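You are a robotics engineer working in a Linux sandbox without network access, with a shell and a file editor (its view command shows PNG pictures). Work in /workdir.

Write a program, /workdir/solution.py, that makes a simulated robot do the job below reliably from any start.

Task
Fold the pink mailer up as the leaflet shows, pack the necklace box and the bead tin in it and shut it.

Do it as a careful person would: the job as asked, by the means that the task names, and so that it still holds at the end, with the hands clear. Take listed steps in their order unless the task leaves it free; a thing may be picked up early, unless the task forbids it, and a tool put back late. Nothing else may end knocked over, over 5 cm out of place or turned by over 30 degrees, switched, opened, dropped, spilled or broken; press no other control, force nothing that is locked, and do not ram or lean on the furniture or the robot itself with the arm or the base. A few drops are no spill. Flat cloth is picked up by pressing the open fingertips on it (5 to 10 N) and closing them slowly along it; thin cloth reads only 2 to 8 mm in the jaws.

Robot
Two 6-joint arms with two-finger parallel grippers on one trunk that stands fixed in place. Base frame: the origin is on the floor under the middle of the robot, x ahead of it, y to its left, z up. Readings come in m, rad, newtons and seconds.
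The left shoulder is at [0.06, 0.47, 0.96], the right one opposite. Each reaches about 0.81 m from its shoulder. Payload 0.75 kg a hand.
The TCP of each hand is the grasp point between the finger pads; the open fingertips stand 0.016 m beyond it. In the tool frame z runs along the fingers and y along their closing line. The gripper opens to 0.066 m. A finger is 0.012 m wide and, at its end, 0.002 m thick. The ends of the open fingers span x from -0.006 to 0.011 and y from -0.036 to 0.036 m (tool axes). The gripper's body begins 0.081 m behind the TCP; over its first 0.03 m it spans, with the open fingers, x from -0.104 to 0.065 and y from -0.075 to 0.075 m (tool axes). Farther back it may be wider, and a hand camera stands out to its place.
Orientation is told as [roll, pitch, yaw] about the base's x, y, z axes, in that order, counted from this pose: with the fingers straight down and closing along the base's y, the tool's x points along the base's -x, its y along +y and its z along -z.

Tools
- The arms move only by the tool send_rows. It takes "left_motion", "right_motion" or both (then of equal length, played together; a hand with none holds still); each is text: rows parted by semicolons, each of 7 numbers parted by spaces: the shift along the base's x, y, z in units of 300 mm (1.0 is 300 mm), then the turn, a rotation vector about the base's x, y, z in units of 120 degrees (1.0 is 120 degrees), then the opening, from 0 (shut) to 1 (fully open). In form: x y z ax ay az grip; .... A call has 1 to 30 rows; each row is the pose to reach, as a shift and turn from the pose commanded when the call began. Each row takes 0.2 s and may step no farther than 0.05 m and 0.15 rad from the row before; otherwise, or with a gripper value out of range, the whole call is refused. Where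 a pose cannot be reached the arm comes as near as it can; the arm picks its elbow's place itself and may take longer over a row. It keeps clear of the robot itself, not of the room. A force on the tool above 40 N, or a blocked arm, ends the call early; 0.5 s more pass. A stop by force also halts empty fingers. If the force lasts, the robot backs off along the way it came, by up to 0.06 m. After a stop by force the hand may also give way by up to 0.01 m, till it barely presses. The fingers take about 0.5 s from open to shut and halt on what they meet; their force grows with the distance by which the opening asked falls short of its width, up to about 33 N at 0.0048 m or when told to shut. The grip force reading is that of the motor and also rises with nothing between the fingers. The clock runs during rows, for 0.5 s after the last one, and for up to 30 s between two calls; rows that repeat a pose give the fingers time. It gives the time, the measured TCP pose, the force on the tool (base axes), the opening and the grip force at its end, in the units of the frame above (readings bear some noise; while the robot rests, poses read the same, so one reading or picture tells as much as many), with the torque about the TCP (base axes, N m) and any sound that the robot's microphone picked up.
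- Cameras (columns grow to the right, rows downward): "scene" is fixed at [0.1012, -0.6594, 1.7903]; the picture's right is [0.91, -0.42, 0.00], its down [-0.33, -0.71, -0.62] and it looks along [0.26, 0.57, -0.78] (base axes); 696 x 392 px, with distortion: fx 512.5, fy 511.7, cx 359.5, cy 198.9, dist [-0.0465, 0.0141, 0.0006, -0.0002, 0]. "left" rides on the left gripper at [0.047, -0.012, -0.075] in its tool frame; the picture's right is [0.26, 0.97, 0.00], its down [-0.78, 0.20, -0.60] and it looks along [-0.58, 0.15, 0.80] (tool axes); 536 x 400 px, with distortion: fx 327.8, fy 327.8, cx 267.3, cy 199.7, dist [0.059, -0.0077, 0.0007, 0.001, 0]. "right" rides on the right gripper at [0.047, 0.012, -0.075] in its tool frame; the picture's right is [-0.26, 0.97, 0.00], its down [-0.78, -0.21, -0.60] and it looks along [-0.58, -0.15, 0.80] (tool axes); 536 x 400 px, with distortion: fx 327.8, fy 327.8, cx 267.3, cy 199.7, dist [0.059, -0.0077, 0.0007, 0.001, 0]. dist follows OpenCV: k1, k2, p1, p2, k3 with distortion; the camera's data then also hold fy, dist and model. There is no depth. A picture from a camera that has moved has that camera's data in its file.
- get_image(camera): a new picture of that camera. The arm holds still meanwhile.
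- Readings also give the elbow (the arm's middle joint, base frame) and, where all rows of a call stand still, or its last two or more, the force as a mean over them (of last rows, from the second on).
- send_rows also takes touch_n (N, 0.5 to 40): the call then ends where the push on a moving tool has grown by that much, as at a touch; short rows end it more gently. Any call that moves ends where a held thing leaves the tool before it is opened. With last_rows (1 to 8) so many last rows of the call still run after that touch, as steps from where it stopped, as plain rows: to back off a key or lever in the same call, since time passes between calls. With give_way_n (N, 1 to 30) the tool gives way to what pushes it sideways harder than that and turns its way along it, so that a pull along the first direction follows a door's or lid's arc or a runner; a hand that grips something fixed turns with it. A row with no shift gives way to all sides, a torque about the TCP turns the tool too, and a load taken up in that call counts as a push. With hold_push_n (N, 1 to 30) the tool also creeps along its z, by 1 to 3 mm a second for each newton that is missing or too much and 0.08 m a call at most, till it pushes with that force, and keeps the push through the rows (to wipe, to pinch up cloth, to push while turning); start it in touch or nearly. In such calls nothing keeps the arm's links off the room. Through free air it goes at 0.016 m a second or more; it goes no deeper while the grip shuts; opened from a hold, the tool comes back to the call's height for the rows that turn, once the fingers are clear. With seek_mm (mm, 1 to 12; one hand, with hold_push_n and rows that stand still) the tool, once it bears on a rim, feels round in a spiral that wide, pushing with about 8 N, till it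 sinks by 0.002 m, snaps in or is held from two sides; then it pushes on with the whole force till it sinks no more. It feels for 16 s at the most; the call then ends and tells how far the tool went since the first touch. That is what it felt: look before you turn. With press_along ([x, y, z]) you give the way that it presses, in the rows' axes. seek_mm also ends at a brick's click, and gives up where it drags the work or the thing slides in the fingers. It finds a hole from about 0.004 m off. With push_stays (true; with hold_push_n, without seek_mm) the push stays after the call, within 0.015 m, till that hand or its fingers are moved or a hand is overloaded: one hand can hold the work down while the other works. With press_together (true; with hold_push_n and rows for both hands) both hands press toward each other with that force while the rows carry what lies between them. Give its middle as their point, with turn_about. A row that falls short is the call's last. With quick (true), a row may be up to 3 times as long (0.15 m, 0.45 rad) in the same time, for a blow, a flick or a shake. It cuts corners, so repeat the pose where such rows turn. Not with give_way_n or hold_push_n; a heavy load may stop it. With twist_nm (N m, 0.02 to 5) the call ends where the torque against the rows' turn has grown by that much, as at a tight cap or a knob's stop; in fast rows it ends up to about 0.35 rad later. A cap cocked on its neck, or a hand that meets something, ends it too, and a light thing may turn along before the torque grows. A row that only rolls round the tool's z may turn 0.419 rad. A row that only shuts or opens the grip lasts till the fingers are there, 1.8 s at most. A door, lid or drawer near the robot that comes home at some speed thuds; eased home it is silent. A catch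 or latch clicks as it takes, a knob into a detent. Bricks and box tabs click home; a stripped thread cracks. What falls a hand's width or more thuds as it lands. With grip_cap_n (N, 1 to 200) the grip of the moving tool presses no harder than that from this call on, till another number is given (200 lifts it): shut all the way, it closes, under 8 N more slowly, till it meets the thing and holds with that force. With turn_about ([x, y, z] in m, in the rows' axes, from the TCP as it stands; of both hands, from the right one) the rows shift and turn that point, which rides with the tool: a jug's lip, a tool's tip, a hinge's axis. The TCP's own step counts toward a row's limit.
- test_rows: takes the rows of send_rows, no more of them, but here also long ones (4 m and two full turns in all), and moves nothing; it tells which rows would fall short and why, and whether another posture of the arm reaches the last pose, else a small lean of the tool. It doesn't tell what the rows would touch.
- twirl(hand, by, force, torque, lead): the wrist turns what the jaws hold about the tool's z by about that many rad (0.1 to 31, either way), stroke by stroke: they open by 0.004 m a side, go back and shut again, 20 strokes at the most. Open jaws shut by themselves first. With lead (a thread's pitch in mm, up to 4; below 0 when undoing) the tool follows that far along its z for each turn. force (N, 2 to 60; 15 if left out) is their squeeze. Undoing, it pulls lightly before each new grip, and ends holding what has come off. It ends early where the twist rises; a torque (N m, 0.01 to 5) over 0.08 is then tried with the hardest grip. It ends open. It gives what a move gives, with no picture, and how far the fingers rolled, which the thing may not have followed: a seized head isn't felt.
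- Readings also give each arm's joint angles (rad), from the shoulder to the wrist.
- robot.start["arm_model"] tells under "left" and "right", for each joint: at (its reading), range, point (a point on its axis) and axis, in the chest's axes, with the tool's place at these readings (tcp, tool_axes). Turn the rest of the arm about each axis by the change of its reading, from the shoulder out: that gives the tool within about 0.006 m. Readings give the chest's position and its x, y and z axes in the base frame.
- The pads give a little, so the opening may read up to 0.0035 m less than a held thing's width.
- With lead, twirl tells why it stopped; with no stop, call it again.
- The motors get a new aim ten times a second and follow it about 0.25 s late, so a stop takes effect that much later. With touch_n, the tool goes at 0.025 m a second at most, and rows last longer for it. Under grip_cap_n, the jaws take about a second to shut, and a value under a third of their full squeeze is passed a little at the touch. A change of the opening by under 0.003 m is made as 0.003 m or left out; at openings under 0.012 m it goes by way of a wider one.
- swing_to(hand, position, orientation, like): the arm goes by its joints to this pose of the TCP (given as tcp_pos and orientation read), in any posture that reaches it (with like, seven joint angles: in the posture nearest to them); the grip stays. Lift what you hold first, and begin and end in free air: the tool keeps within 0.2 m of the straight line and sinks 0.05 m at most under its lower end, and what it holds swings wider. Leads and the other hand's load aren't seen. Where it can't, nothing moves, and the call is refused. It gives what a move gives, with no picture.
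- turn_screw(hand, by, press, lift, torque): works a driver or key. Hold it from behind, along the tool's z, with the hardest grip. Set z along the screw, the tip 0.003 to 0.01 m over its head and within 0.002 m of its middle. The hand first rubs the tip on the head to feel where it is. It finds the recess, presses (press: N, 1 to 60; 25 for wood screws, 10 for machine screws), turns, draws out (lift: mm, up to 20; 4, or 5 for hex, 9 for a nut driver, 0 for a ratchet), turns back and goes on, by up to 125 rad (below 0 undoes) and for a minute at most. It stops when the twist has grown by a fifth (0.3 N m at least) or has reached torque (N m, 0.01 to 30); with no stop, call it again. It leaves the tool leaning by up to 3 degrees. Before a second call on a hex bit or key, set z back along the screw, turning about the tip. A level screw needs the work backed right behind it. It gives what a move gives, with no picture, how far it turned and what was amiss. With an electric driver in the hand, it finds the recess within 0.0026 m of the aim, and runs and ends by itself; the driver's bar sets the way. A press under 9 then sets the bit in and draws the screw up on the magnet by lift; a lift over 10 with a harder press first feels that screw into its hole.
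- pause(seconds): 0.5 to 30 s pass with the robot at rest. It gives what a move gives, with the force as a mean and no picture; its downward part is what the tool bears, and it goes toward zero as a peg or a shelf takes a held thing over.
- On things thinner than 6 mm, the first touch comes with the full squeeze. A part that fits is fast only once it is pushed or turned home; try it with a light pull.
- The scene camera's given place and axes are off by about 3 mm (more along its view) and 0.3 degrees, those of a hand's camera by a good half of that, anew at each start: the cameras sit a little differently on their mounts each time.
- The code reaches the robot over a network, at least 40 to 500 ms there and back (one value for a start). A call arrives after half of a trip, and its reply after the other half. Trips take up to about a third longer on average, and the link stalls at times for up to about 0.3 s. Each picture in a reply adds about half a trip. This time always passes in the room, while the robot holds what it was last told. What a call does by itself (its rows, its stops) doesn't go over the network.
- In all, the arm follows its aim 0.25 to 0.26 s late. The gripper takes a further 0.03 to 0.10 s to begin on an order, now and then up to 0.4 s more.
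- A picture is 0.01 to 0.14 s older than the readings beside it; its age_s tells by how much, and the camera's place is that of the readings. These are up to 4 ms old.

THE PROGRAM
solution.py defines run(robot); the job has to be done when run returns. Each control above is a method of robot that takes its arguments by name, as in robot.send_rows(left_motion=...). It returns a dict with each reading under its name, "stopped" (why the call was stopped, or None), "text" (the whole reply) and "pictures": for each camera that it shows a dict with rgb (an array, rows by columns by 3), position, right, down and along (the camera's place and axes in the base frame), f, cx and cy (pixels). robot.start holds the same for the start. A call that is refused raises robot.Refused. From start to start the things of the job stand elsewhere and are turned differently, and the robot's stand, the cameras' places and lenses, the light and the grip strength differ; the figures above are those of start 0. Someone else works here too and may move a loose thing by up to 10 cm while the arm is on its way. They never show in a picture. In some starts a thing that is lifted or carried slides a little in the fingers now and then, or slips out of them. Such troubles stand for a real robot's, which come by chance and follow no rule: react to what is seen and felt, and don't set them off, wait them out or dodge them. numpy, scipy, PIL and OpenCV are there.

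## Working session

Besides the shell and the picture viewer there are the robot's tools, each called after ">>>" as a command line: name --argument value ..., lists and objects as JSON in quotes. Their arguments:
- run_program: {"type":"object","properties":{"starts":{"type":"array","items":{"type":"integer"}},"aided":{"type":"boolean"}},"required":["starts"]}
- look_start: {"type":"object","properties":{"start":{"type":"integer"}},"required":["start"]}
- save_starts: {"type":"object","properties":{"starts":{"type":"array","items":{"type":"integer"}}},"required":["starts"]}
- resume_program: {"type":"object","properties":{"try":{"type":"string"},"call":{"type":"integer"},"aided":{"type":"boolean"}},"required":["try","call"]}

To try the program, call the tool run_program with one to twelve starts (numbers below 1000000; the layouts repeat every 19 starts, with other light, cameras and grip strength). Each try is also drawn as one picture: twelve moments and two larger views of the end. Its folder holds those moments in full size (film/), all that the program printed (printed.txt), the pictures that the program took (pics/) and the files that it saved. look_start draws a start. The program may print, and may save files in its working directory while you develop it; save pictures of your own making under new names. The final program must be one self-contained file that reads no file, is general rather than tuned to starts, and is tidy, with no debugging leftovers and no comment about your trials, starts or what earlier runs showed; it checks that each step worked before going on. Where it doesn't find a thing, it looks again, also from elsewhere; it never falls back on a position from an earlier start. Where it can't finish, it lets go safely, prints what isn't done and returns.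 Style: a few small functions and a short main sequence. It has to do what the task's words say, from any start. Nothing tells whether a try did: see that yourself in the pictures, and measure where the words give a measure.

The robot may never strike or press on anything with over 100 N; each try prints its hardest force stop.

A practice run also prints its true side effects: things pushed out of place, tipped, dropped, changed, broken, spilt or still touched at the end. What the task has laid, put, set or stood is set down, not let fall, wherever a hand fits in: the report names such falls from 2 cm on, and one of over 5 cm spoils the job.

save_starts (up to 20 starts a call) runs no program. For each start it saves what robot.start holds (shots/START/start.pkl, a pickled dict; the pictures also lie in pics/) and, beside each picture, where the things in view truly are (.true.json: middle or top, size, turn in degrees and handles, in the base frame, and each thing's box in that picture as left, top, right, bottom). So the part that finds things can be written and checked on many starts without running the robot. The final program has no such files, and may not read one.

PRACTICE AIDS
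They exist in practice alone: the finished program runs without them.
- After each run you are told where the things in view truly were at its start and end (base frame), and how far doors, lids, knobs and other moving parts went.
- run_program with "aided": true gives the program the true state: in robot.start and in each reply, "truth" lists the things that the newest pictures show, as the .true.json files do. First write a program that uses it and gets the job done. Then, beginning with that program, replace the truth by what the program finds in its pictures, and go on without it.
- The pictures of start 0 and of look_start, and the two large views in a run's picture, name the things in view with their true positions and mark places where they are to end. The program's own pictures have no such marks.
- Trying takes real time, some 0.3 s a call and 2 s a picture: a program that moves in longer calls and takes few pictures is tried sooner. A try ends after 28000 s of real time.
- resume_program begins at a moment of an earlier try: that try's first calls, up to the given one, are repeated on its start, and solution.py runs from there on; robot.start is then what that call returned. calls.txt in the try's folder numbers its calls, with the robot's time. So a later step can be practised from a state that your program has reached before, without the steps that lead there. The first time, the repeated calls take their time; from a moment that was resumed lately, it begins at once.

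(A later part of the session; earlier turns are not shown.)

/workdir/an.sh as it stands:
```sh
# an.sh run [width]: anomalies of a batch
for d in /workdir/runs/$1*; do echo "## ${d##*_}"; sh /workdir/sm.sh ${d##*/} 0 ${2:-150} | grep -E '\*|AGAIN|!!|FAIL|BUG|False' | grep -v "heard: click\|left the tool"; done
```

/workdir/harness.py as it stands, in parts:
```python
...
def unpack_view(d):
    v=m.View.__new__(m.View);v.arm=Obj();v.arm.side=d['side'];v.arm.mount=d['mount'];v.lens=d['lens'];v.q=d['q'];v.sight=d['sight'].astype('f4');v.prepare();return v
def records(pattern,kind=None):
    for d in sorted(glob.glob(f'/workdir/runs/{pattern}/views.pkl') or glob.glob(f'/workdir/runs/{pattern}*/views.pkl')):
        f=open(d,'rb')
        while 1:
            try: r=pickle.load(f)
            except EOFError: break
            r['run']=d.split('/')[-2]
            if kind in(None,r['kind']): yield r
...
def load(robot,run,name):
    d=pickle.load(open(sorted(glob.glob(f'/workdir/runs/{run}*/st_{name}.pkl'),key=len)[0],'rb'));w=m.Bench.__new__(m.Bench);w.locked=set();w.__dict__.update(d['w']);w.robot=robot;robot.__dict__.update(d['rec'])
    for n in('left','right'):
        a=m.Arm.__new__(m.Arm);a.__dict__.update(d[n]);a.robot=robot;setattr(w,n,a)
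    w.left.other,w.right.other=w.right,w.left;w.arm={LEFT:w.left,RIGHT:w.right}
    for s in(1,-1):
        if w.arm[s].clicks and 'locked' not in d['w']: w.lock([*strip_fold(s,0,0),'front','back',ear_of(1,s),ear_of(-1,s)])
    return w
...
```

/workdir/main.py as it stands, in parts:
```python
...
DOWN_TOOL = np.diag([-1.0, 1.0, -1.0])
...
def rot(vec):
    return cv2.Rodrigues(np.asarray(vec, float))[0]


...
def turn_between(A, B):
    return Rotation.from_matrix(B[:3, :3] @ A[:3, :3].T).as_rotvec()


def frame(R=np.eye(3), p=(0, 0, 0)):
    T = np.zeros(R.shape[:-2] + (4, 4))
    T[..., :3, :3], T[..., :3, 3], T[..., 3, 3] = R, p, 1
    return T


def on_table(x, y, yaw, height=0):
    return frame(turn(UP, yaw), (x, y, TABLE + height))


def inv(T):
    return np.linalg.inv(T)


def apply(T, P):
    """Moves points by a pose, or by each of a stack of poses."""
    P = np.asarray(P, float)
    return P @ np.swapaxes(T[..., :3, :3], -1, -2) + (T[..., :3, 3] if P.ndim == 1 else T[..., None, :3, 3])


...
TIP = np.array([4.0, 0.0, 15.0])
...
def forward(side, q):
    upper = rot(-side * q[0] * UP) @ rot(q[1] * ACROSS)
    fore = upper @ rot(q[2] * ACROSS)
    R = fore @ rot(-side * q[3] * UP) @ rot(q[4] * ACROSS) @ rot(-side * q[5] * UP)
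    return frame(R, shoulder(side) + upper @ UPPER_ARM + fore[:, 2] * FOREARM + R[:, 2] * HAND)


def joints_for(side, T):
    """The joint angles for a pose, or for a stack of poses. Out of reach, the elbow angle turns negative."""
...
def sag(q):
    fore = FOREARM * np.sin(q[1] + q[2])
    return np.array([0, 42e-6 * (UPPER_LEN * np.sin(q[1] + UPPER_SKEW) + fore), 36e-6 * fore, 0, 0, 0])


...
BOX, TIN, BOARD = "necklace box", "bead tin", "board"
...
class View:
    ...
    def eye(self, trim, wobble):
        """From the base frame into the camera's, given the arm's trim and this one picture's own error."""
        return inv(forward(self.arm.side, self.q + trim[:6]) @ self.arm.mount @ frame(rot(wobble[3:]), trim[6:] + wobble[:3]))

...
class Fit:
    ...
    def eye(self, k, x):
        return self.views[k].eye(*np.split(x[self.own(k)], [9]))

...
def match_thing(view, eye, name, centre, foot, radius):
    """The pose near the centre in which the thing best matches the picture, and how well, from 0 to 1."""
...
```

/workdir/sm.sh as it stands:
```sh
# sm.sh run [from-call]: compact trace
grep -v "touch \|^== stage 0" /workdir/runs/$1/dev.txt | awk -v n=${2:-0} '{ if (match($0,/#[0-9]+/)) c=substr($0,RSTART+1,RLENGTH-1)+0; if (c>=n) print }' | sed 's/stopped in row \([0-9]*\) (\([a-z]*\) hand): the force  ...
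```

```bash
cd /workdir; cat > /tmp/q.py <<'E'
import sys,glob,pickle
sys.path.insert(0,'/workdir')
from main import *
np.set_printoptions(precision=1,suppress=True,linewidth=220)
d='runs/'+sys.argv[1];a,b=map(int,sys.argv[2:4]);f=open(d+'/calls.pkl','rb')
S=sorted((int(p.split('_')[-1][:-4]),p) for p in glob.glob(d+'/st_[0-9]*.pkl'));st=pickle.load(open([p for n,p in S if n<=a][-1],'rb'));M=on_table(*st['w']['place'])
sent={h:st[h]['sent'] for h in('left','right')};n0=st['rec']['n']
for h in sent: print(h,'lag',(st[h]['lag']*1e3).T.round(1).tolist(),'off',(st[h]['offset']*1e3).round())
while 1:
    try:n,name,kw,r=pickle.load(f)
    except EOFError:break
    h='left' if 'left_motion' in kw else 'right' if 'right_motion' in kw else None
    if n<=n0 or n>b or not h: continue
    s=1 if h=='left' else -1;A=sent[h]
    x=np.array(kw[h+'_motion'].split(';')[-1].split(),float);T=frame(rot(x[3:6]*np.radians(120))@A[:3,:3],A[:3,3]+x[:3]*300);sent[h]=T
    R=frame(Rotation.from_euler('xyz',r[h+'_orientation']).as_matrix()@DOWN_TOOL,np.array(r[h+'_tcp_pos'])*1e3)
    qc,qr=joints_for(s,T),joints_for(s,R)
    if r['stopped']: sent[h]=R
    if n>=a: print(n,h[0],'q',np.degrees(qr).round(),'read-cmd-sag',((qr-qc-sag(qc))*1e3).round(),'tip',apply(inv(M)@forward(s,qr+st[h]['offset']),TIP),'cmd',apply(inv(M)@forward(s,qc+sag(qc)+st[h]['offset']),TIP))
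E
python3 /tmp/q.py 075_start13 716 733; python3 /tmp/q.py 075_start1 755 768
```

```text
left lag [[-6.2, -7.5, 17.3, -2.1, -14.3, -4.0], [7.0, 9.3, 10.6, 5.2, 5.5, 9.7]] off [-24.   3.   1.  45.   1. -35.]
right lag [[9.5, 4.2, 54.9, -51.3, -32.5, 39.9], [5.9, 18.1, 12.0, 11.0, 11.2, 17.3]] off [-26.  -3.   4.  79.  11.  69.]
716 r q [  53.   42.   76.  -15.   45. -157.] read-cmd-sag [  19.   32. -102.   -1.  112.   14.] tip [  53.  -190.3   67.5] cmd [  49.5 -200.7   59.3]
717 r q [  53.   41.   76.  -14.   45. -158.] read-cmd-sag [ 17.  24. -91.   6. 115.   6.] tip [  54.  -188.9   68.5] cmd [  53.3 -197.7   60. ]
718 r q [  53.   41.   75.  -14.   44. -158.] read-cmd-sag [ 11.  -3. -77.  -2. 107.  21.] tip [  58.4 -185.5   71.3] cmd [  55.1 -191.4   51.5]
720 r q [  53.   45.   75.  -15.   40. -157.] read-cmd-sag [ 14.  -9. -73.   9. 107.  -2.] tip [  60.9 -186.1   40.9] cmd [  58.  -194.6   19.6]
721 r q [  53.   45.   75.  -14.   41. -158.] read-cmd-sag [ 11.  -8. -71.  -0. 100.  17.] tip [  56.4 -185.2   37.5] cmd [  51.9 -191.9   16.9]
722 r q [  53.   45.   75.  -14.   41. -160.] read-cmd-sag [  9.  -7. -73.   9. 111.   7.] tip [  58.1 -183.    38.7] cmd [  54.7 -188.5   18.5]
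723 r q [  53.   47.   77.  -15.   37. -157.] read-cmd-sag [  9. -16. -70.  12. 100.  -2.] tip [  55.4 -185.6   12.9] cmd [  48.5 -193.3  -11.3]
724 r q [  53.   48.   76.  -14.   39. -159.] read-cmd-sag [  6. -14. -66.   4. 100.  13.] tip [  52.3 -187.1   10.3] cmd [  46.  -192.1  -11.7]
725 r q [  53.   48.   75.  -15.   38. -158.] read-cmd-sag [  4. -12. -67.  16. 110.  -6.] tip [  58.9 -183.2   13. ] cmd [  54.3 -186.6   -7.3]
726 r q [  53.   48.   75.  -15.   37. -158.] read-cmd-sag [  5. -10. -71.   9. 104.   6.] tip [  60.6 -182.4   14.1] cmd [  54.3 -186.7   -6.5]
727 r q [  70.   62.   32.  -20.   72. -134.] read-cmd-sag [  -1.   65. -210.   29.  158.  -47.] tip [ 13.7 -23.8  85. ] cmd [  8.9 -31.3  62.5]
728 r q [  70.   61.   33.  -20.   72. -133.] read-cmd-sag [  -5.  106. -231.   36.  173.  -51.] tip [ 13.7 -23.7  85.4] cmd [ 10.  -27.6  82.8]
729 r q [  70.   60.   35.  -20.   70. -132.] read-cmd-sag [  -4.   97. -221.   34.  165.  -49.] tip [ 14.7 -21.1  94.5] cmd [ 10.1 -25.8  88.7]
730 r q [  70.   60.   35.  -20.   70. -132.] read-cmd-sag [  -4.  103. -230.   33.  173.  -52.] tip [ 15.4 -20.2  98.1] cmd [ 10.4 -24.6  93.7]
731 r q [  70.   60.   42.  -22.   60. -129.] read-cmd-sag [  -3.  -23. -168.   31.  129.  -46.] tip [ 19.8 -13.3  65.1] cmd [  2.1 -31.3   0.1]
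732 r q [  70.   60.   42.  -22.   60. -129.] read-cmd-sag [   3.  -40. -181.   13.   94.  -31.] tip [ 20.  -13.8  65.1] cmd [ -6.7 -45.1 -16.8]
733 r q [  70.   60.   42.  -22.   60. -129.] read-cmd-sag [  -4.  -60. -187.    9.   84.  -14.] tip [ 21.3 -18.5  65.5] cmd [-14.9 -53.  -30.5]
left lag [[-6.9, -3.9, 17.6, -1.4, -14.1, -16.1], [5.2, 6.9, 5.4, 0.3, 2.5, 1.8]] off [ 20.   1.   4. -82.  -2.  45.]
right lag [[13.6, 7.9, 42.5, -45.3, -26.8, 51.1], [4.7, 15.3, 12.7, 6.5, 5.2, 7.0]] off [ 11.   3.  -6.   4. -28.  20.]
755 r q [  44.   43.   82.  -26.   41. -122.] read-cmd-sag [ 13. -14. -73.  48.  90. -45.] tip [  96.3 -261.8   37.4] cmd [  88.  -271.3   13.7]
756 r q [  45.   43.   80.  -27.   42. -121.] read-cmd-sag [  3. -11. -61.  51.  91. -45.] tip [ 101.7 -261.6   38.7] cmd [  97.2 -264.    20.3]
757 r q [  45.   43.   80.  -27.   41. -121.] read-cmd-sag [ -1. -10. -79.  55.  89. -48.] tip [ 103.7 -260.1   39.5] cmd [  92.4 -263.6   15.9]
758 r q [  45.   43.   81.  -28.   42. -120.] read-cmd-sag [ -0.  -8. -70.  50.  77. -43.] tip [  98.2 -263.5   35.1] cmd [  88.2 -267.2   14.8]
759 r q [  45.   46.   81.  -29.   39. -119.] read-cmd-sag [ -0. -21. -62.  63.  83. -60.] tip [  99.6 -259.9   15. ] cmd [  90.3 -263.2   -8.9]
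760 r q [  45.   46.   81.  -29.   40. -118.] read-cmd-sag [  1. -21. -49.  61.  75. -54.] tip [  97.6 -262.7   11.6] cmd [  91.7 -265.9   -9.1]
761 r q [  45.   47.   80.  -30.   39. -118.] read-cmd-sag [  9. -18. -49.  54.  89. -43.] tip [ 101.1 -261.2   11.5] cmd [  98.5 -265.    -7.1]
762 r q [  45.   46.   80.  -28.   39. -119.] read-cmd-sag [ 13.  12. -52.  57.  84. -42.] tip [ 102.8 -258.2   14.8] cmd [ 105.8 -263.4   12.7]
763 r q [  44.   46.   80.  -28.   39. -119.] read-cmd-sag [ 12.  11. -53.  57.  84. -42.] tip [ 103.7 -258.5   16. ] cmd [ 105.8 -263.4   12.7]
764 r q [  69.   47.   64.  -24.   56. -121.] read-cmd-sag [ -3.   3. -72.  35.  81. -30.] tip [ 10.7 -29.9  83. ] cmd [  7.  -32.2  66.4]
765 r q [  69.   46.   64.  -24.   55. -121.] read-cmd-sag [ -6.  37. -98.  30.  88. -28.] tip [ 11.  -28.6  88.7] cmd [  4.1 -30.1  83.7]
766 r q [  69.   46.   65.  -24.   56. -121.] read-cmd-sag [  -9.   38. -100.   32.   86.  -32.] tip [  8.2 -31.4  88.6] cmd [ -0.1 -33.   83.1]
767 r q [  69.   46.   65.  -24.   56. -120.] read-cmd-sag [  -7.   39. -102.   36.  100.  -41.] tip [  6.3 -29.5  88.4] cmd [  0.2 -29.7  84.1]
768 r q [  69.   48.   66.  -29.   49. -117.] read-cmd-sag [  -3.  -68. -101.   22.  101.  -52.] tip [ 16.8 -20.9  68.5] cmd [ -4.8 -35.8  -0.3]
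```

```bash
cd /workdir; cat > lagt.py <<'E'
"""lagt.py run: droop estimates over time, with the events between"""
import sys,glob,pickle,re
from main import *
np.set_printoptions(precision=0,suppress=True,linewidth=220)
d='runs/'+sys.argv[1]
S=[(int(p.split('_')[-1][:-4]),p) for p in glob.glob(d+'/st_[0-9]*.pkl')]
E=[(int(l.split()[1]),l.strip()[3:110]) for l in open(d+'/dev.txt') if '!!' in l and 'heard' not in l[:22]]
last=np.zeros(12)
for n,p in sorted(S+E):
    if p.endswith('.pkl'):
        st=pickle.load(open(p,'rb'));x=np.r_[st['left']['lag'][:,0],st['right']['lag'][:,0]]*1e3
        if np.abs(x-last).max()>10: print(n,x[:6],x[6:]);last=x
    else: print('  ',p)
E
python3 lagt.py 075_start13; python3 lagt.py 075_start1 | head -40
```

```text
   303 ["left hand out of reach, approached as far as the arm can: row 5 (row 5: the arm can't take that pose 
315 [-11.  25. -39. -10.  25.  -3.] [ 0.  2. -7. -3.  0.  3.]
   325 ["left hand out of reach, approached as far as the arm can: row 4 (row 4: the arm can't take that pose 
337 [  1. -10.  16.   5.   0. -12.] [ 0.  2. -7. -3.  0.  3.]
367 [ -9.  -3.  12.  -8.   2. -16.] [ 0.  2. -7. -3.  0.  3.]
411 [14.  4.  9.  0. 10.  5.] [ 0.  2. -7. -3.  0.  3.]
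457 [ 9.  5.  4.  2. -6. -8.] [-0.  1. -3. -1. -3.  2.]
   502 ['right hand out of reach, approached as far as the arm can: row 2 (row 2: joint 2 at its end (1 is at 
   503 ['right hand out of reach, approached as far as the arm can: row 3 (row 3: joint 2 at its end (1 is at 
511 [ 9.  5.  4.  2. -6. -8.] [-18.   7.  45.  49.  -3. -47.]
   516 ['right hand out of reach, approached as far as the arm can: row 2 (row 2: joint 2 at its end (1 is at 
   517 ['right hand out of reach, approached as far as the arm can: row 2 (row 2: joint 2 at its end (1 is at 
531 [ 9.  5.  4.  2. -6. -8.] [ -4.  -2.  30. -33.  14.  48.]
553 [ 9.  5.  4.  2. -6. -8.] [-5. -3. 19. -2. -8. 22.]
594 [ 9.  5.  4.  2. -6. -8.] [ -7. -13.  51.   4. -19.  32.]
615 [ 9.  5.  4.  2. -6. -8.] [ -3.  -3.  28. -12. -21.  17.]
633 [  9.   0.   7.   9.  -5. -13.] [-13.  -7.  40.  20. -39. -10.]
   640 ['stopped in row 18 (right hand): the held thing left the tool; the commanded pose is now the measured 
   642 ['stopped in row 2 (right hand): the held thing left the tool; the commanded pose is now the measured o
663 [  9.   0.   7.   9.  -5. -13.] [ -5.  12.  22.   9.   7. -37.]
697 [ 0.  4.  7. -3. -4.  1.] [ 11.   0.  70. -53. -63.  37.]
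709 [ -6.  -8.  17.  -2. -14.  -4.] [ 10.   4.  55. -51. -32.  40.]
   734 ['stopped in row 1 (right hand): the force on the tool passed its limit at 47 N (the readings are from 
   735 ['stopped in row 14 (right hand): the force on the tool passed its limit at 40 N (the readings are from
742 [ -6.  -8.  17.  -2. -14.  -4.] [ -7. -11. 122.  -4. -81.  17.]
747 [ -6.  -8.  17.  -2. -14.  -4.] [  7. -11.  97. -40. -78.  32.]
752 [ -6.  -8.  17.  -2. -14.  -4.] [ 16. -11.  81. -63. -77.  45.]
   679 ['stopped in row 3 (right hand): the held thing left the tool; the commanded pose is now the measured o
699 [ 4.  0. -2. -2.  3.  2.] [  4. -19.  71. -13. -38. -36.]
732 [ 1.  4.  9. -3. -2.  3.] [ 13.   4.  49. -43. -33.  41.]
744 [ -7.  -4.  18.  -1. -14. -16.] [ 14.   8.  42. -45. -27.  51.]
   769 ['stopped in row 1 (right hand): the force on the tool passed its limit at 44 N (the readings are from 
   770 ['stopped in row 12 (right hand): the force on the tool passed its limit at 40 N (the readings are from
777 [ -7.  -4.  18.  -1. -14. -16.] [-14.   2.  48.  11. -58.   2.]
782 [ -7.  -4.  18.  -1. -14. -16.] [-14. -11.  58.  14. -59.   1.]
```

```bash
cd /workdir; cat > /tmp/q.py <<'E'
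import sys,glob,pickle,re
sys.path.insert(0,'/workdir')
from main import *
np.set_printoptions(precision=0,suppress=True,linewidth=220)
def RD(r,h): return frame(Rotation.from_euler('xyz',r[h+'_orientation']).as_matrix()@DOWN_TOOL,np.array(r[h+'_tcp_pos'])*1e3)
def diff(A,B): return np.r_[B[:3,3]-A[:3,3],np.degrees(turn_between(A,B))]
def unsag(s,R): q=joints_for(s,R);return forward(s,q-sag(q))
for d in sorted(glob.glob('runs/07[45]*')):
    C=[];f=open(d+'/calls.pkl','rb')
    while 1:
        try:C.append(pickle.load(f))
        except EOFError:break
    E={int(l.split()[1]):l for l in open(d+'/dev.txt') if '!!' in l and ('out of reach' in l or 'stopped' in l)}
    sent={};seg={}
    def close(h):
        g=seg.pop(h,None)
        if g and len(g[2])>1 and g[0]!='swing': print(d[5:],h[0],g[0],'sagdisp',g[1][:3],'found',np.median(g[2],0),len(g[2]))
    for n,name,kw,r in C:
        if name=='swing_to': h=kw['hand'];close(h);sent[h]=frame(Rotation.from_euler('xyz',kw['orientation']).as_matrix()@DOWN_TOOL,np.array(kw['position'])*1e3);seg[h]=['swing',0,[]]
        if name=='get_image' and kw['camera'] in seg:
            h=kw['camera'];s=1 if h=='left' else -1;seg[h][2].append(diff(sent[h],unsag(s,RD(last,h))))
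        if name=='send_rows':
            h='left' if 'left_motion' in kw else 'right';A=sent[h];last=r
            x=np.array(kw[h+'_motion'].split(';')[-1].split(),float);sent[h]=frame(rot(x[3:6]*np.radians(120))@A[:3,:3],A[:3,3]+x[:3]*300)
            if n in E:
                kind='tool' if 'left the tool' in E[n] else 'force' if r['stopped'] else 'reach'
                for g in ('left','right') if r['stopped'] else (h,):
                    close(g);sent[g]=RD(r,g);seg[g]=[f'{n} {kind} '+('own' if g==h else 'other'),diff(sent[g],unsag(1 if g=='left' else -1,sent[g])),[]]
    close('left');close('right')
E
python3 /tmp/q.py
```

```text
Traceback (most recent call last):
  File "/tmp/q.py", line 21, in <module>
    h=kw['camera'];s=1 if h=='left' else -1;seg[h][2].append(diff(sent[h],unsag(s,RD(last,h))))
                                                                                     ^^^^
NameError: name 'last' is not defined. Did you mean: 'list'?
```

```bash
cd /workdir; sed -i "s/seg\[h\]=\['swing',0,\[\]\]/seg[h]=['swing',0,[]];last=r/" /tmp/q.py; python3 /tmp/q.py
```

```text
074_start11 r 212 force other sagdisp [ 5.  5. 13.] found [ 6.  4.  8. -1. -1.  1.] 6
074_start11 l 212 force own sagdisp [ 1. -0.  2.] found [ 3. -0.  4.  0. -0. -0.] 31
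074_start11 l 982 reach own sagdisp [ 1. -5. 10.] found [-1. -7.  8.  0. -1.  1.] 2
074_start11 r 523 reach own sagdisp [ 5.  5. 19.] found [ 5.  5.  9. -0. -1.  1.] 31
074_start17 l 217 reach own sagdisp [-0.  0.  1.] found [-12.  -4.  -3.   0.   1.   0.] 15
074_start3 l 228 reach own sagdisp [-0.  0.  1.] found [-4.  2.  2.  0. -0. -0.] 18
074_start3 l 630 force other sagdisp [ 2. -4.  5.] found [ 3. -3.  4. -0.  0.  0.] 10
074_start3 r 630 force own sagdisp [ 2.  6. 14.] found [ 1.  6. 14.  0.  1. -1.] 26
074_start3 l 993 tool own sagdisp [ 1. -5. 11.] found [ 2. -5. 11. -1. -1.  1.] 2
074_start6 l 256 force own sagdisp [ 5. -1.  9.] found [ 4. -3.  8.  1.  1. -1.] 17
074_start7 r 426 tool other sagdisp [ 5.  5. 13.] found [ 6.  4.  6. -1. -0.  0.] 2
074_start7 l 426 tool own sagdisp [ 4. -3.  7.] found [ 2. -4.  8. -1. -1.  0.] 2
074_start7 r 504 reach own sagdisp [ 3.  5. 11.] found [-6. -6. -7. -0.  1. -1.] 21
074_start7 l 812 force other sagdisp [ 3. -0.  5.] found [ 3.  0.  4.  0.  1. -0.] 14
074_start7 r 812 force own sagdisp [ 3.  7. 17.] found [ 2.  7.  8.  1. -0.  1.] 11
074_start9 l 629 tool other sagdisp [ 2. -4.  4.] found [ 2. -2.  4. -0.  0.  0.] 7
074_start9 r 629 tool own sagdisp [ 4.  4. 10.] found [ 4.  5. 10.  0.  1.  0.] 20
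075_start0 l 976 tool own sagdisp [ 1. -5. 10.] found [ 4. -6. 10. -1. -0.  1.] 2
075_start1 r 679 tool own sagdisp [ 2.  7. 17.] found [ 3.  9. 16.  1.  1. -1.] 7
075_start1 r 770 force own sagdisp [ 2.  5. 17.] found [-0.  5. 13.  1. -1.  0.] 14
075_start13 l 303 reach own sagdisp [ 4. -1.  6.] found [-9. -4.  0. -0. -1. -0.] 2
075_start13 l 325 reach own sagdisp [ 4. -1.  4.] found [ 5. -1.  1. -0. -0.  1.] 7
075_start13 r 517 reach own sagdisp [ 4.  5. 21.] found [-1.  5.  2. -1. -0.  0.] 8
075_start13 r 642 tool own sagdisp [ 2.  7. 18.] found [ 1.  6. 22.  1.  1.  0.] 7
075_start13 r 735 force own sagdisp [ 2.  5. 19.] found [ 1.  3. 19. -0.  1.  0.] 15
075_start14 l 883 tool own sagdisp [ 1. -5. 10.] found [ 3. -3.  8. -1. -0.  1.] 2
075_start16 r 583 tool own sagdisp [ 2.  7. 16.] found [ 4.  7. 11.  1.  1. -0.] 4
075_start2 l 693 reach own sagdisp [ 0. -4.  5.] found [-1. -2. -2.  0.  0.  0.] 3
075_start8 l 732 reach own sagdisp [ 1. -4.  8.] found [-0. -7. 12.  0.  0.  1.] 11
075_start8 r 677 tool own sagdisp [ 3.  7. 15.] found [ 2.  6. 14.  0.  1. -0.] 19
075_start8 l 1012 tool own sagdisp [ 1. -5. 11.] found [ 1. -3. 11. -1. -0.  1.] 2
```

```bash
cd /workdir; cat > /tmp/q.py <<'E'
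import sys;sys.path.insert(0,'/workdir')
from harness import *
ims=[]
for r in records('075_start2','thing'):
    if r['n'] in(783,787):
        v=unpack_view(r['view']);eye=v.eye(r['trim'][9:],np.zeros(6));T,s=match_thing(v,eye,r['name'],r['centre'],8,25);print(r['n'],T[:3,3],s)
        im=v.lens['rgb'].copy();im[v.sight<.5]//=2;ims.append(im)
cv2.imwrite('v/a.png',np.hstack(ims)[...,::-1])
import collections;sc=collections.defaultdict(list)
for r in records('07[45]*','thing'):
    if r['radius']==25:
        v=unpack_view(r['view']);eye=v.eye(r['trim'][9:],np.zeros(6));T,s=match_thing(v,eye,r['name'],r['centre'],8,25);sc[r['name']].append((r['run'][-2:],round(float(s),2)))
print(dict(sc))
E
python3 /tmp/q.py
```

```text
783 [ 335. -228.  748.] 0.25868106
787 [ 358. -247.  748.] 0.31111988
{'necklace box': [('11', 0.34), ('11', 0.53), ('t3', 0.52), ('t4', 0.46), ('t7', 0.46), ('t9', 0.49), ('t0', 0.3), ('t0', 0.34), ('t0', 0.62), ('t1', 0.49), ('13', 0.59), ('14', 0.57), ('t2', 0.31), ('t2', 0.3), ('t2', 0.32), ('t2', 0.37), ('t2', 0.37), ('t8', 0.63)], 'bead tin': [('11', 0.78), ('t3', 0.76), ('t7', 0.86), ('t9', 0.85), ('t0', 0.89), ('14', 0.92), ('t8', 0.78)]}
```

View /workdir/v/a.png

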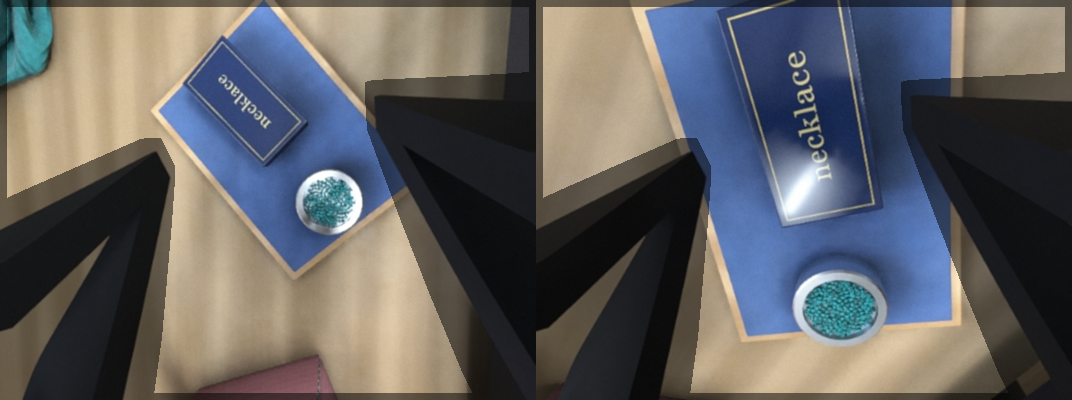

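```bash
cd /workdir; sh an.sh 075 140 | grep -v "necklace box False" | cut -c1-140; for s in 13 1 0 2 8 14 15 16; do echo $s $(grep -v "^ \|^==" runs/075_start$s/dev.txt | awk '{print $1}' | sort | uniq -c | awk '{printf "%s:%s ",$2,$1}'); done
```

```text
## start0
 see #496 l2 M415,102,-5 plan[5. 2. 0.] e[6.8 2.5 0.3] Lo:90(90) Lt:80(79) Li:100(84)* 
## start1
 spot #49 board False [469. -98. 740.]
 see #73 l1 M330,411,17 plan[-32. 49. -16.] e[-2.2 4.9 -0.2] AGAIN
 see #600 r2 M299,244,11 plan[-3. 5. 0.] e[-1.8 5. 0.4] back:88(90) Rfe:71(88)* Rbe:92(92) Rw:1(1) 
 see #636 r1 M298,246,11 e[-3.2 4.6 -0.1] Rfe:73(89)* Ro:-0?(4) Rt:0?(6) Ri:0?(6) 
 !! 769 ['right stop r1 44 N 
 !! 770 ['right stop r12 40 N 
 see #777 r1 M307,143,35 plan[12. -48. -14.] e[-0.7 5.8 -0.4] AGAIN
== end FAIL packing: the necklace box is not to be seen #834 real2206
## start13
 spot #48 board False [408. -49. 740.]
 !! 303 ["left hand out of reach, approached as far as the arm can: row 5 (row 5: the arm can't take that pose from this posture; short by 0
 !! 325 ["left hand out of reach, approached as far as the arm can: row 4 (row 4: the arm can't take that pose from this posture; short by 0
 !! 502 ['right hand out of reach, approached as far as the arm can: row 2 (row 2: joint 2 at its end (1 is at the shoulder); short by 0.005
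 !! 503 ['right hand out of reach, approached as far as the arm can: row 3 (row 3: joint 2 at its end (1 is at the shoulder); short by 0.004
 !! 516 ['right hand out of reach, approached as far as the arm can: row 2 (row 2: joint 2 at its end (1 is at the shoulder); short by 0.022
 !! 517 ['right hand out of reach, approached as far as the arm can: row 2 (row 2: joint 2 at its end (1 is at the shoulder); short by 0.007
 !! 734 ['right stop r1 47 N 
 !! 735 ['right stop r14 40 N 
 see #742 r1 M281,203,29 plan[45. -79. -9.] e[44.9 -78.7 -8.7]* AGAIN
 see #747 r2 M281,203,29 plan[45. -79. -9.] e[1.1 2.7 -0.3] AGAIN
== end FAIL packing: the necklace box is not to be seen #810 real2093
## start14
## start15
 spot #57 board False [520. -144. 740.]
 spot #61 board False [520. -144. 740.]
 spot #64 board False [520. -144. 740.]
 spot #69 board False [520. -144. 740.]
 spot #74 board False [520. -144. 740.]
 spot #79 board False [520. -144. 740.]
 spot #83 board False [520. -144. 740.]
 see #432 l1 M424,168,-4 plan[-7. -1. 1.] e[-11. -1. -0.9]* Lo:12?(36) Lt:1(1) Li:4(4) 
 !! 481 ["left hand out of reach, approached as far as the arm can: row 2 (row 2: the arm would meet the robot's body; short by 0.004 m and 
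 see #623 r1 M304,152,11 plan[-8. -3. 1.] e[-10.4 0.6 0. ]* Ro:-0?(12) Rt:0?(6) Ri:0?(-2) 
 !! 693 ['left hand out of reach, approached as far as the arm can: row 8 (row 8: the arm would meet the other arm; short by 0.015 m and 0.0
 !! 694 ['left hand out of reach, approached as far as the arm can: row 1 (row 1: the arm would meet the other arm; short by 0.043 m and 0.0
 !! 695 ['left hand out of reach, approached as far as the arm can: row 1 (row 1: the arm would meet the other arm; short by 0.04 m and 0.05
== end FAIL packing: the left hand cannot get to its work #695 real1957
## start16
 see #399 l2 M424,113,-3 plan[-6. -1. 0.] e[-3.8 -0.8 -0. ] Lo:90(89) Lt:80(97)* Li:99(83)* 
 !! 640 ['left hand out of reach, approached as far as the arm can: row 2 (row 2: the arm would meet the other arm; short by 0.022 m and 0.0
 !! 641 ['left hand out of reach, approached as far as the arm can: row 1 (row 1: the arm would meet the other arm; short by 0.035 m and 0.0
== end FAIL packing: the left hand cannot get to its work #641 real2034
## start2
 see #68 l1 M319,253,10 plan[-3. 35. -10.] e[-0.7 0.5 0.3] AGAIN
 !! 514 ["left hand out of reach, approached as far as the arm can: row 1 (row 1: the arm would meet the robot's body; short by 0.01 m and 0
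 !! 666 ["left hand out of reach, approached as far as the arm can: row 1 (row 1: the arm would meet the robot's body; short by 0.004 m and 
 !! 667 ["left hand out of reach, approached as far as the arm can: row 1 (row 1: the arm would meet the robot's body; short by 0.004 m and 
 see #676 r2 M300,160,11 tilt1 plan[2. -50. 6.] e[2. -50. 6.]* AGAIN
 see #681 r3 M300,159,11 tilt1 plan[2. -49. 6.] e[2. -49. 6.]* AGAIN
 see #686 r3 M299,159,11 tilt1 plan[3. -49. 6.] e[4.4 3.5 1.2] AGAIN
 !! 693 ["left hand out of reach, approached as far as the arm can: row 1 (row 1: the arm would meet the robot's body; short by 0.005 m and 
== end FAIL packing: the necklace box is not packed #833 real2299
## start8
 !! 489 ["left hand out of reach, approached as far as the arm can: row 1 (row 1: the arm would meet the robot's body; short by 0.003 m and 
 !! 655 ["left hand out of reach, approached as far as the arm can: row 1 (row 1: the arm would meet the robot's body; short by 0.005 m and 
 !! 732 ['left hand out of reach, approached as far as the arm can: row 2 (row 2: the arm would meet the other arm; short by 0.017 m and 0.0
13 carry:3 drag:2 fold_ear:4 hold_flat:2 pack_once:1 pinch_wall:4 press_top:2 pry:4 raise_end_wall:2 raise_side:2 roll_in:2 square_wall:2 sweep_ear:2
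1 carry:3 drag:2 fold_ear:4 hold_flat:2 pack_once:1 pinch_wall:4 press_top:2 pry:4 raise_end_wall:2 raise_side:2 roll_in:2 square_wall:2 sweep_ear:2
0 carry:2 drag:2 fold_ear:4 fold_flap:1 fold_wing:2 hold_flat:2 pack_once:4 pinch_wall:5 press_top:2 pry:5 raise_end_wall:2 raise_side:2 roll_in:2 shut_lid:1 square_wall:2 sweep_ear:2 swing_by_grip:3
2 carry:3 drag:2 fold_ear:4 hold_flat:2 pack_once:5 pinch_wall:5 press_top:2 pry:4 raise_end_wall:2 raise_side:2 roll_in:2 square_wall:2 sweep_ear:2
8 carry:3 drag:2 fold_ear:4 fold_flap:1 fold_wing:2 hold_flat:2 pack_once:2 pinch_wall:6 press_top:2 pry:4 raise_end_wall:2 raise_side:2 roll_in:2 shut_lid:1 square_wall:2 sweep_ear:2 swing_by_grip:3
14 carry:2 drag:2 fold_ear:4 fold_flap:1 fold_wing:2 hold_flat:2 pack_once:2 pinch_wall:5 press_top:2 pry:4 raise_end_wall:2 raise_side:2 roll_in:2 shut_lid:1 square_wall:2 sweep_ear:2 swing_by_grip:3
15 carry:2 drag:2 fold_ear:4 hold_flat:2 pinch_wall:3 press_top:2 pry:4 raise_end_wall:2 raise_side:2 roll_in:2 square_wall:2 sweep_ear:2
16 carry:2 drag:2 fold_ear:4 hold_flat:2 pinch_wall:3 press_top:2 pry:4 raise_end_wall:2 raise_side:2 roll_in:2 square_wall:2 sweep_ear:2
```

```bash
cd /workdir; cat > /tmp/q.py <<'E'
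import sys;sys.path.insert(0,'/workdir')
from harness import *
ims=[];out={}
for r in records('07[45]*','thing'):
    if r['radius']==25 or r['true'] is None: continue
    v=unpack_view(r['view']);eye=v.eye(r['trim'][9:],np.zeros(6));T=frame(p=(*r['centre'],0));foot=r['true'][2,3]-740 if r['name']!=BOARD else 0
    if r['name']!=BOARD and foot<1: continue
    for rad in (r['radius'],12): T,s=match_thing(v,eye,r['name'],T[:2,3],foot,rad)
    e=np.linalg.norm((T-r['true'])[:2,3]);out.setdefault((r['name'],bool(e<12)),[]).append(round(float(s),2))
    if r['run']=='075_start15':
        print(r['n'],r['centre'],round(e),round(s,2));im=v.lens['rgb'].copy();im[v.sight<.5]//=2;ims.append(cv2.resize(im,None,fx=.5,fy=.5))
cv2.imwrite('v/a.png',np.vstack([np.hstack(ims[:4]),np.hstack(ims[4:8])])[...,::-1])
for k,v in out.items(): print(k,sorted(v))
E
python3 /tmp/q.py
```

```text
57 (380, -200) 20 0.19
61 (450, -50) 19 0.21
64 (350, -350) 14 0.08
69 (380, -200) 23 0.18
74 (450, -50) 10 0.36
79 (350, -350) 276 0.06
83 (380, -200) 20 0.21
85 (450, -50) 14 0.46
90 [ 507. -140.] 10 0.85
('board', True) [0.31, 0.33, 0.36, 0.42, 0.52, 0.67, 0.71, 0.75, 0.76, 0.76, 0.77, 0.79, 0.79, 0.79, 0.79, 0.81, 0.82, 0.82, 0.85, 0.85, 0.85, 0.86, 0.86, 0.87, 0.87, 0.88, 0.89, 0.89, 0.9, 0.91, 0.94, 0.95, 0.96, 0.97]
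('necklace box', True) [0.09, 0.1, 0.1, 0.12, 0.43, 0.45, 0.49, 0.49, 0.52, 0.55, 0.55, 0.58, 0.59, 0.59, 0.6, 0.6, 0.61, 0.62, 0.62, 0.63, 0.64, 0.64, 0.65, 0.65, 0.65, 0.66, 0.67, 0.73, 0.75, 0.79]
('bead tin', True) [0.48, 0.63, 0.65, 0.77, 0.78, 0.8, 0.81, 0.84, 0.89, 0.92, 0.93, 0.93, 0.94, 1.0]
('board', False) [0.05, 0.06, 0.08, 0.18, 0.19, 0.21, 0.21, 0.29, 0.46]
('necklace box', False) [0.12, 0.13, 0.13, 0.13, 0.2, 0.23, 0.26, 0.26]
```

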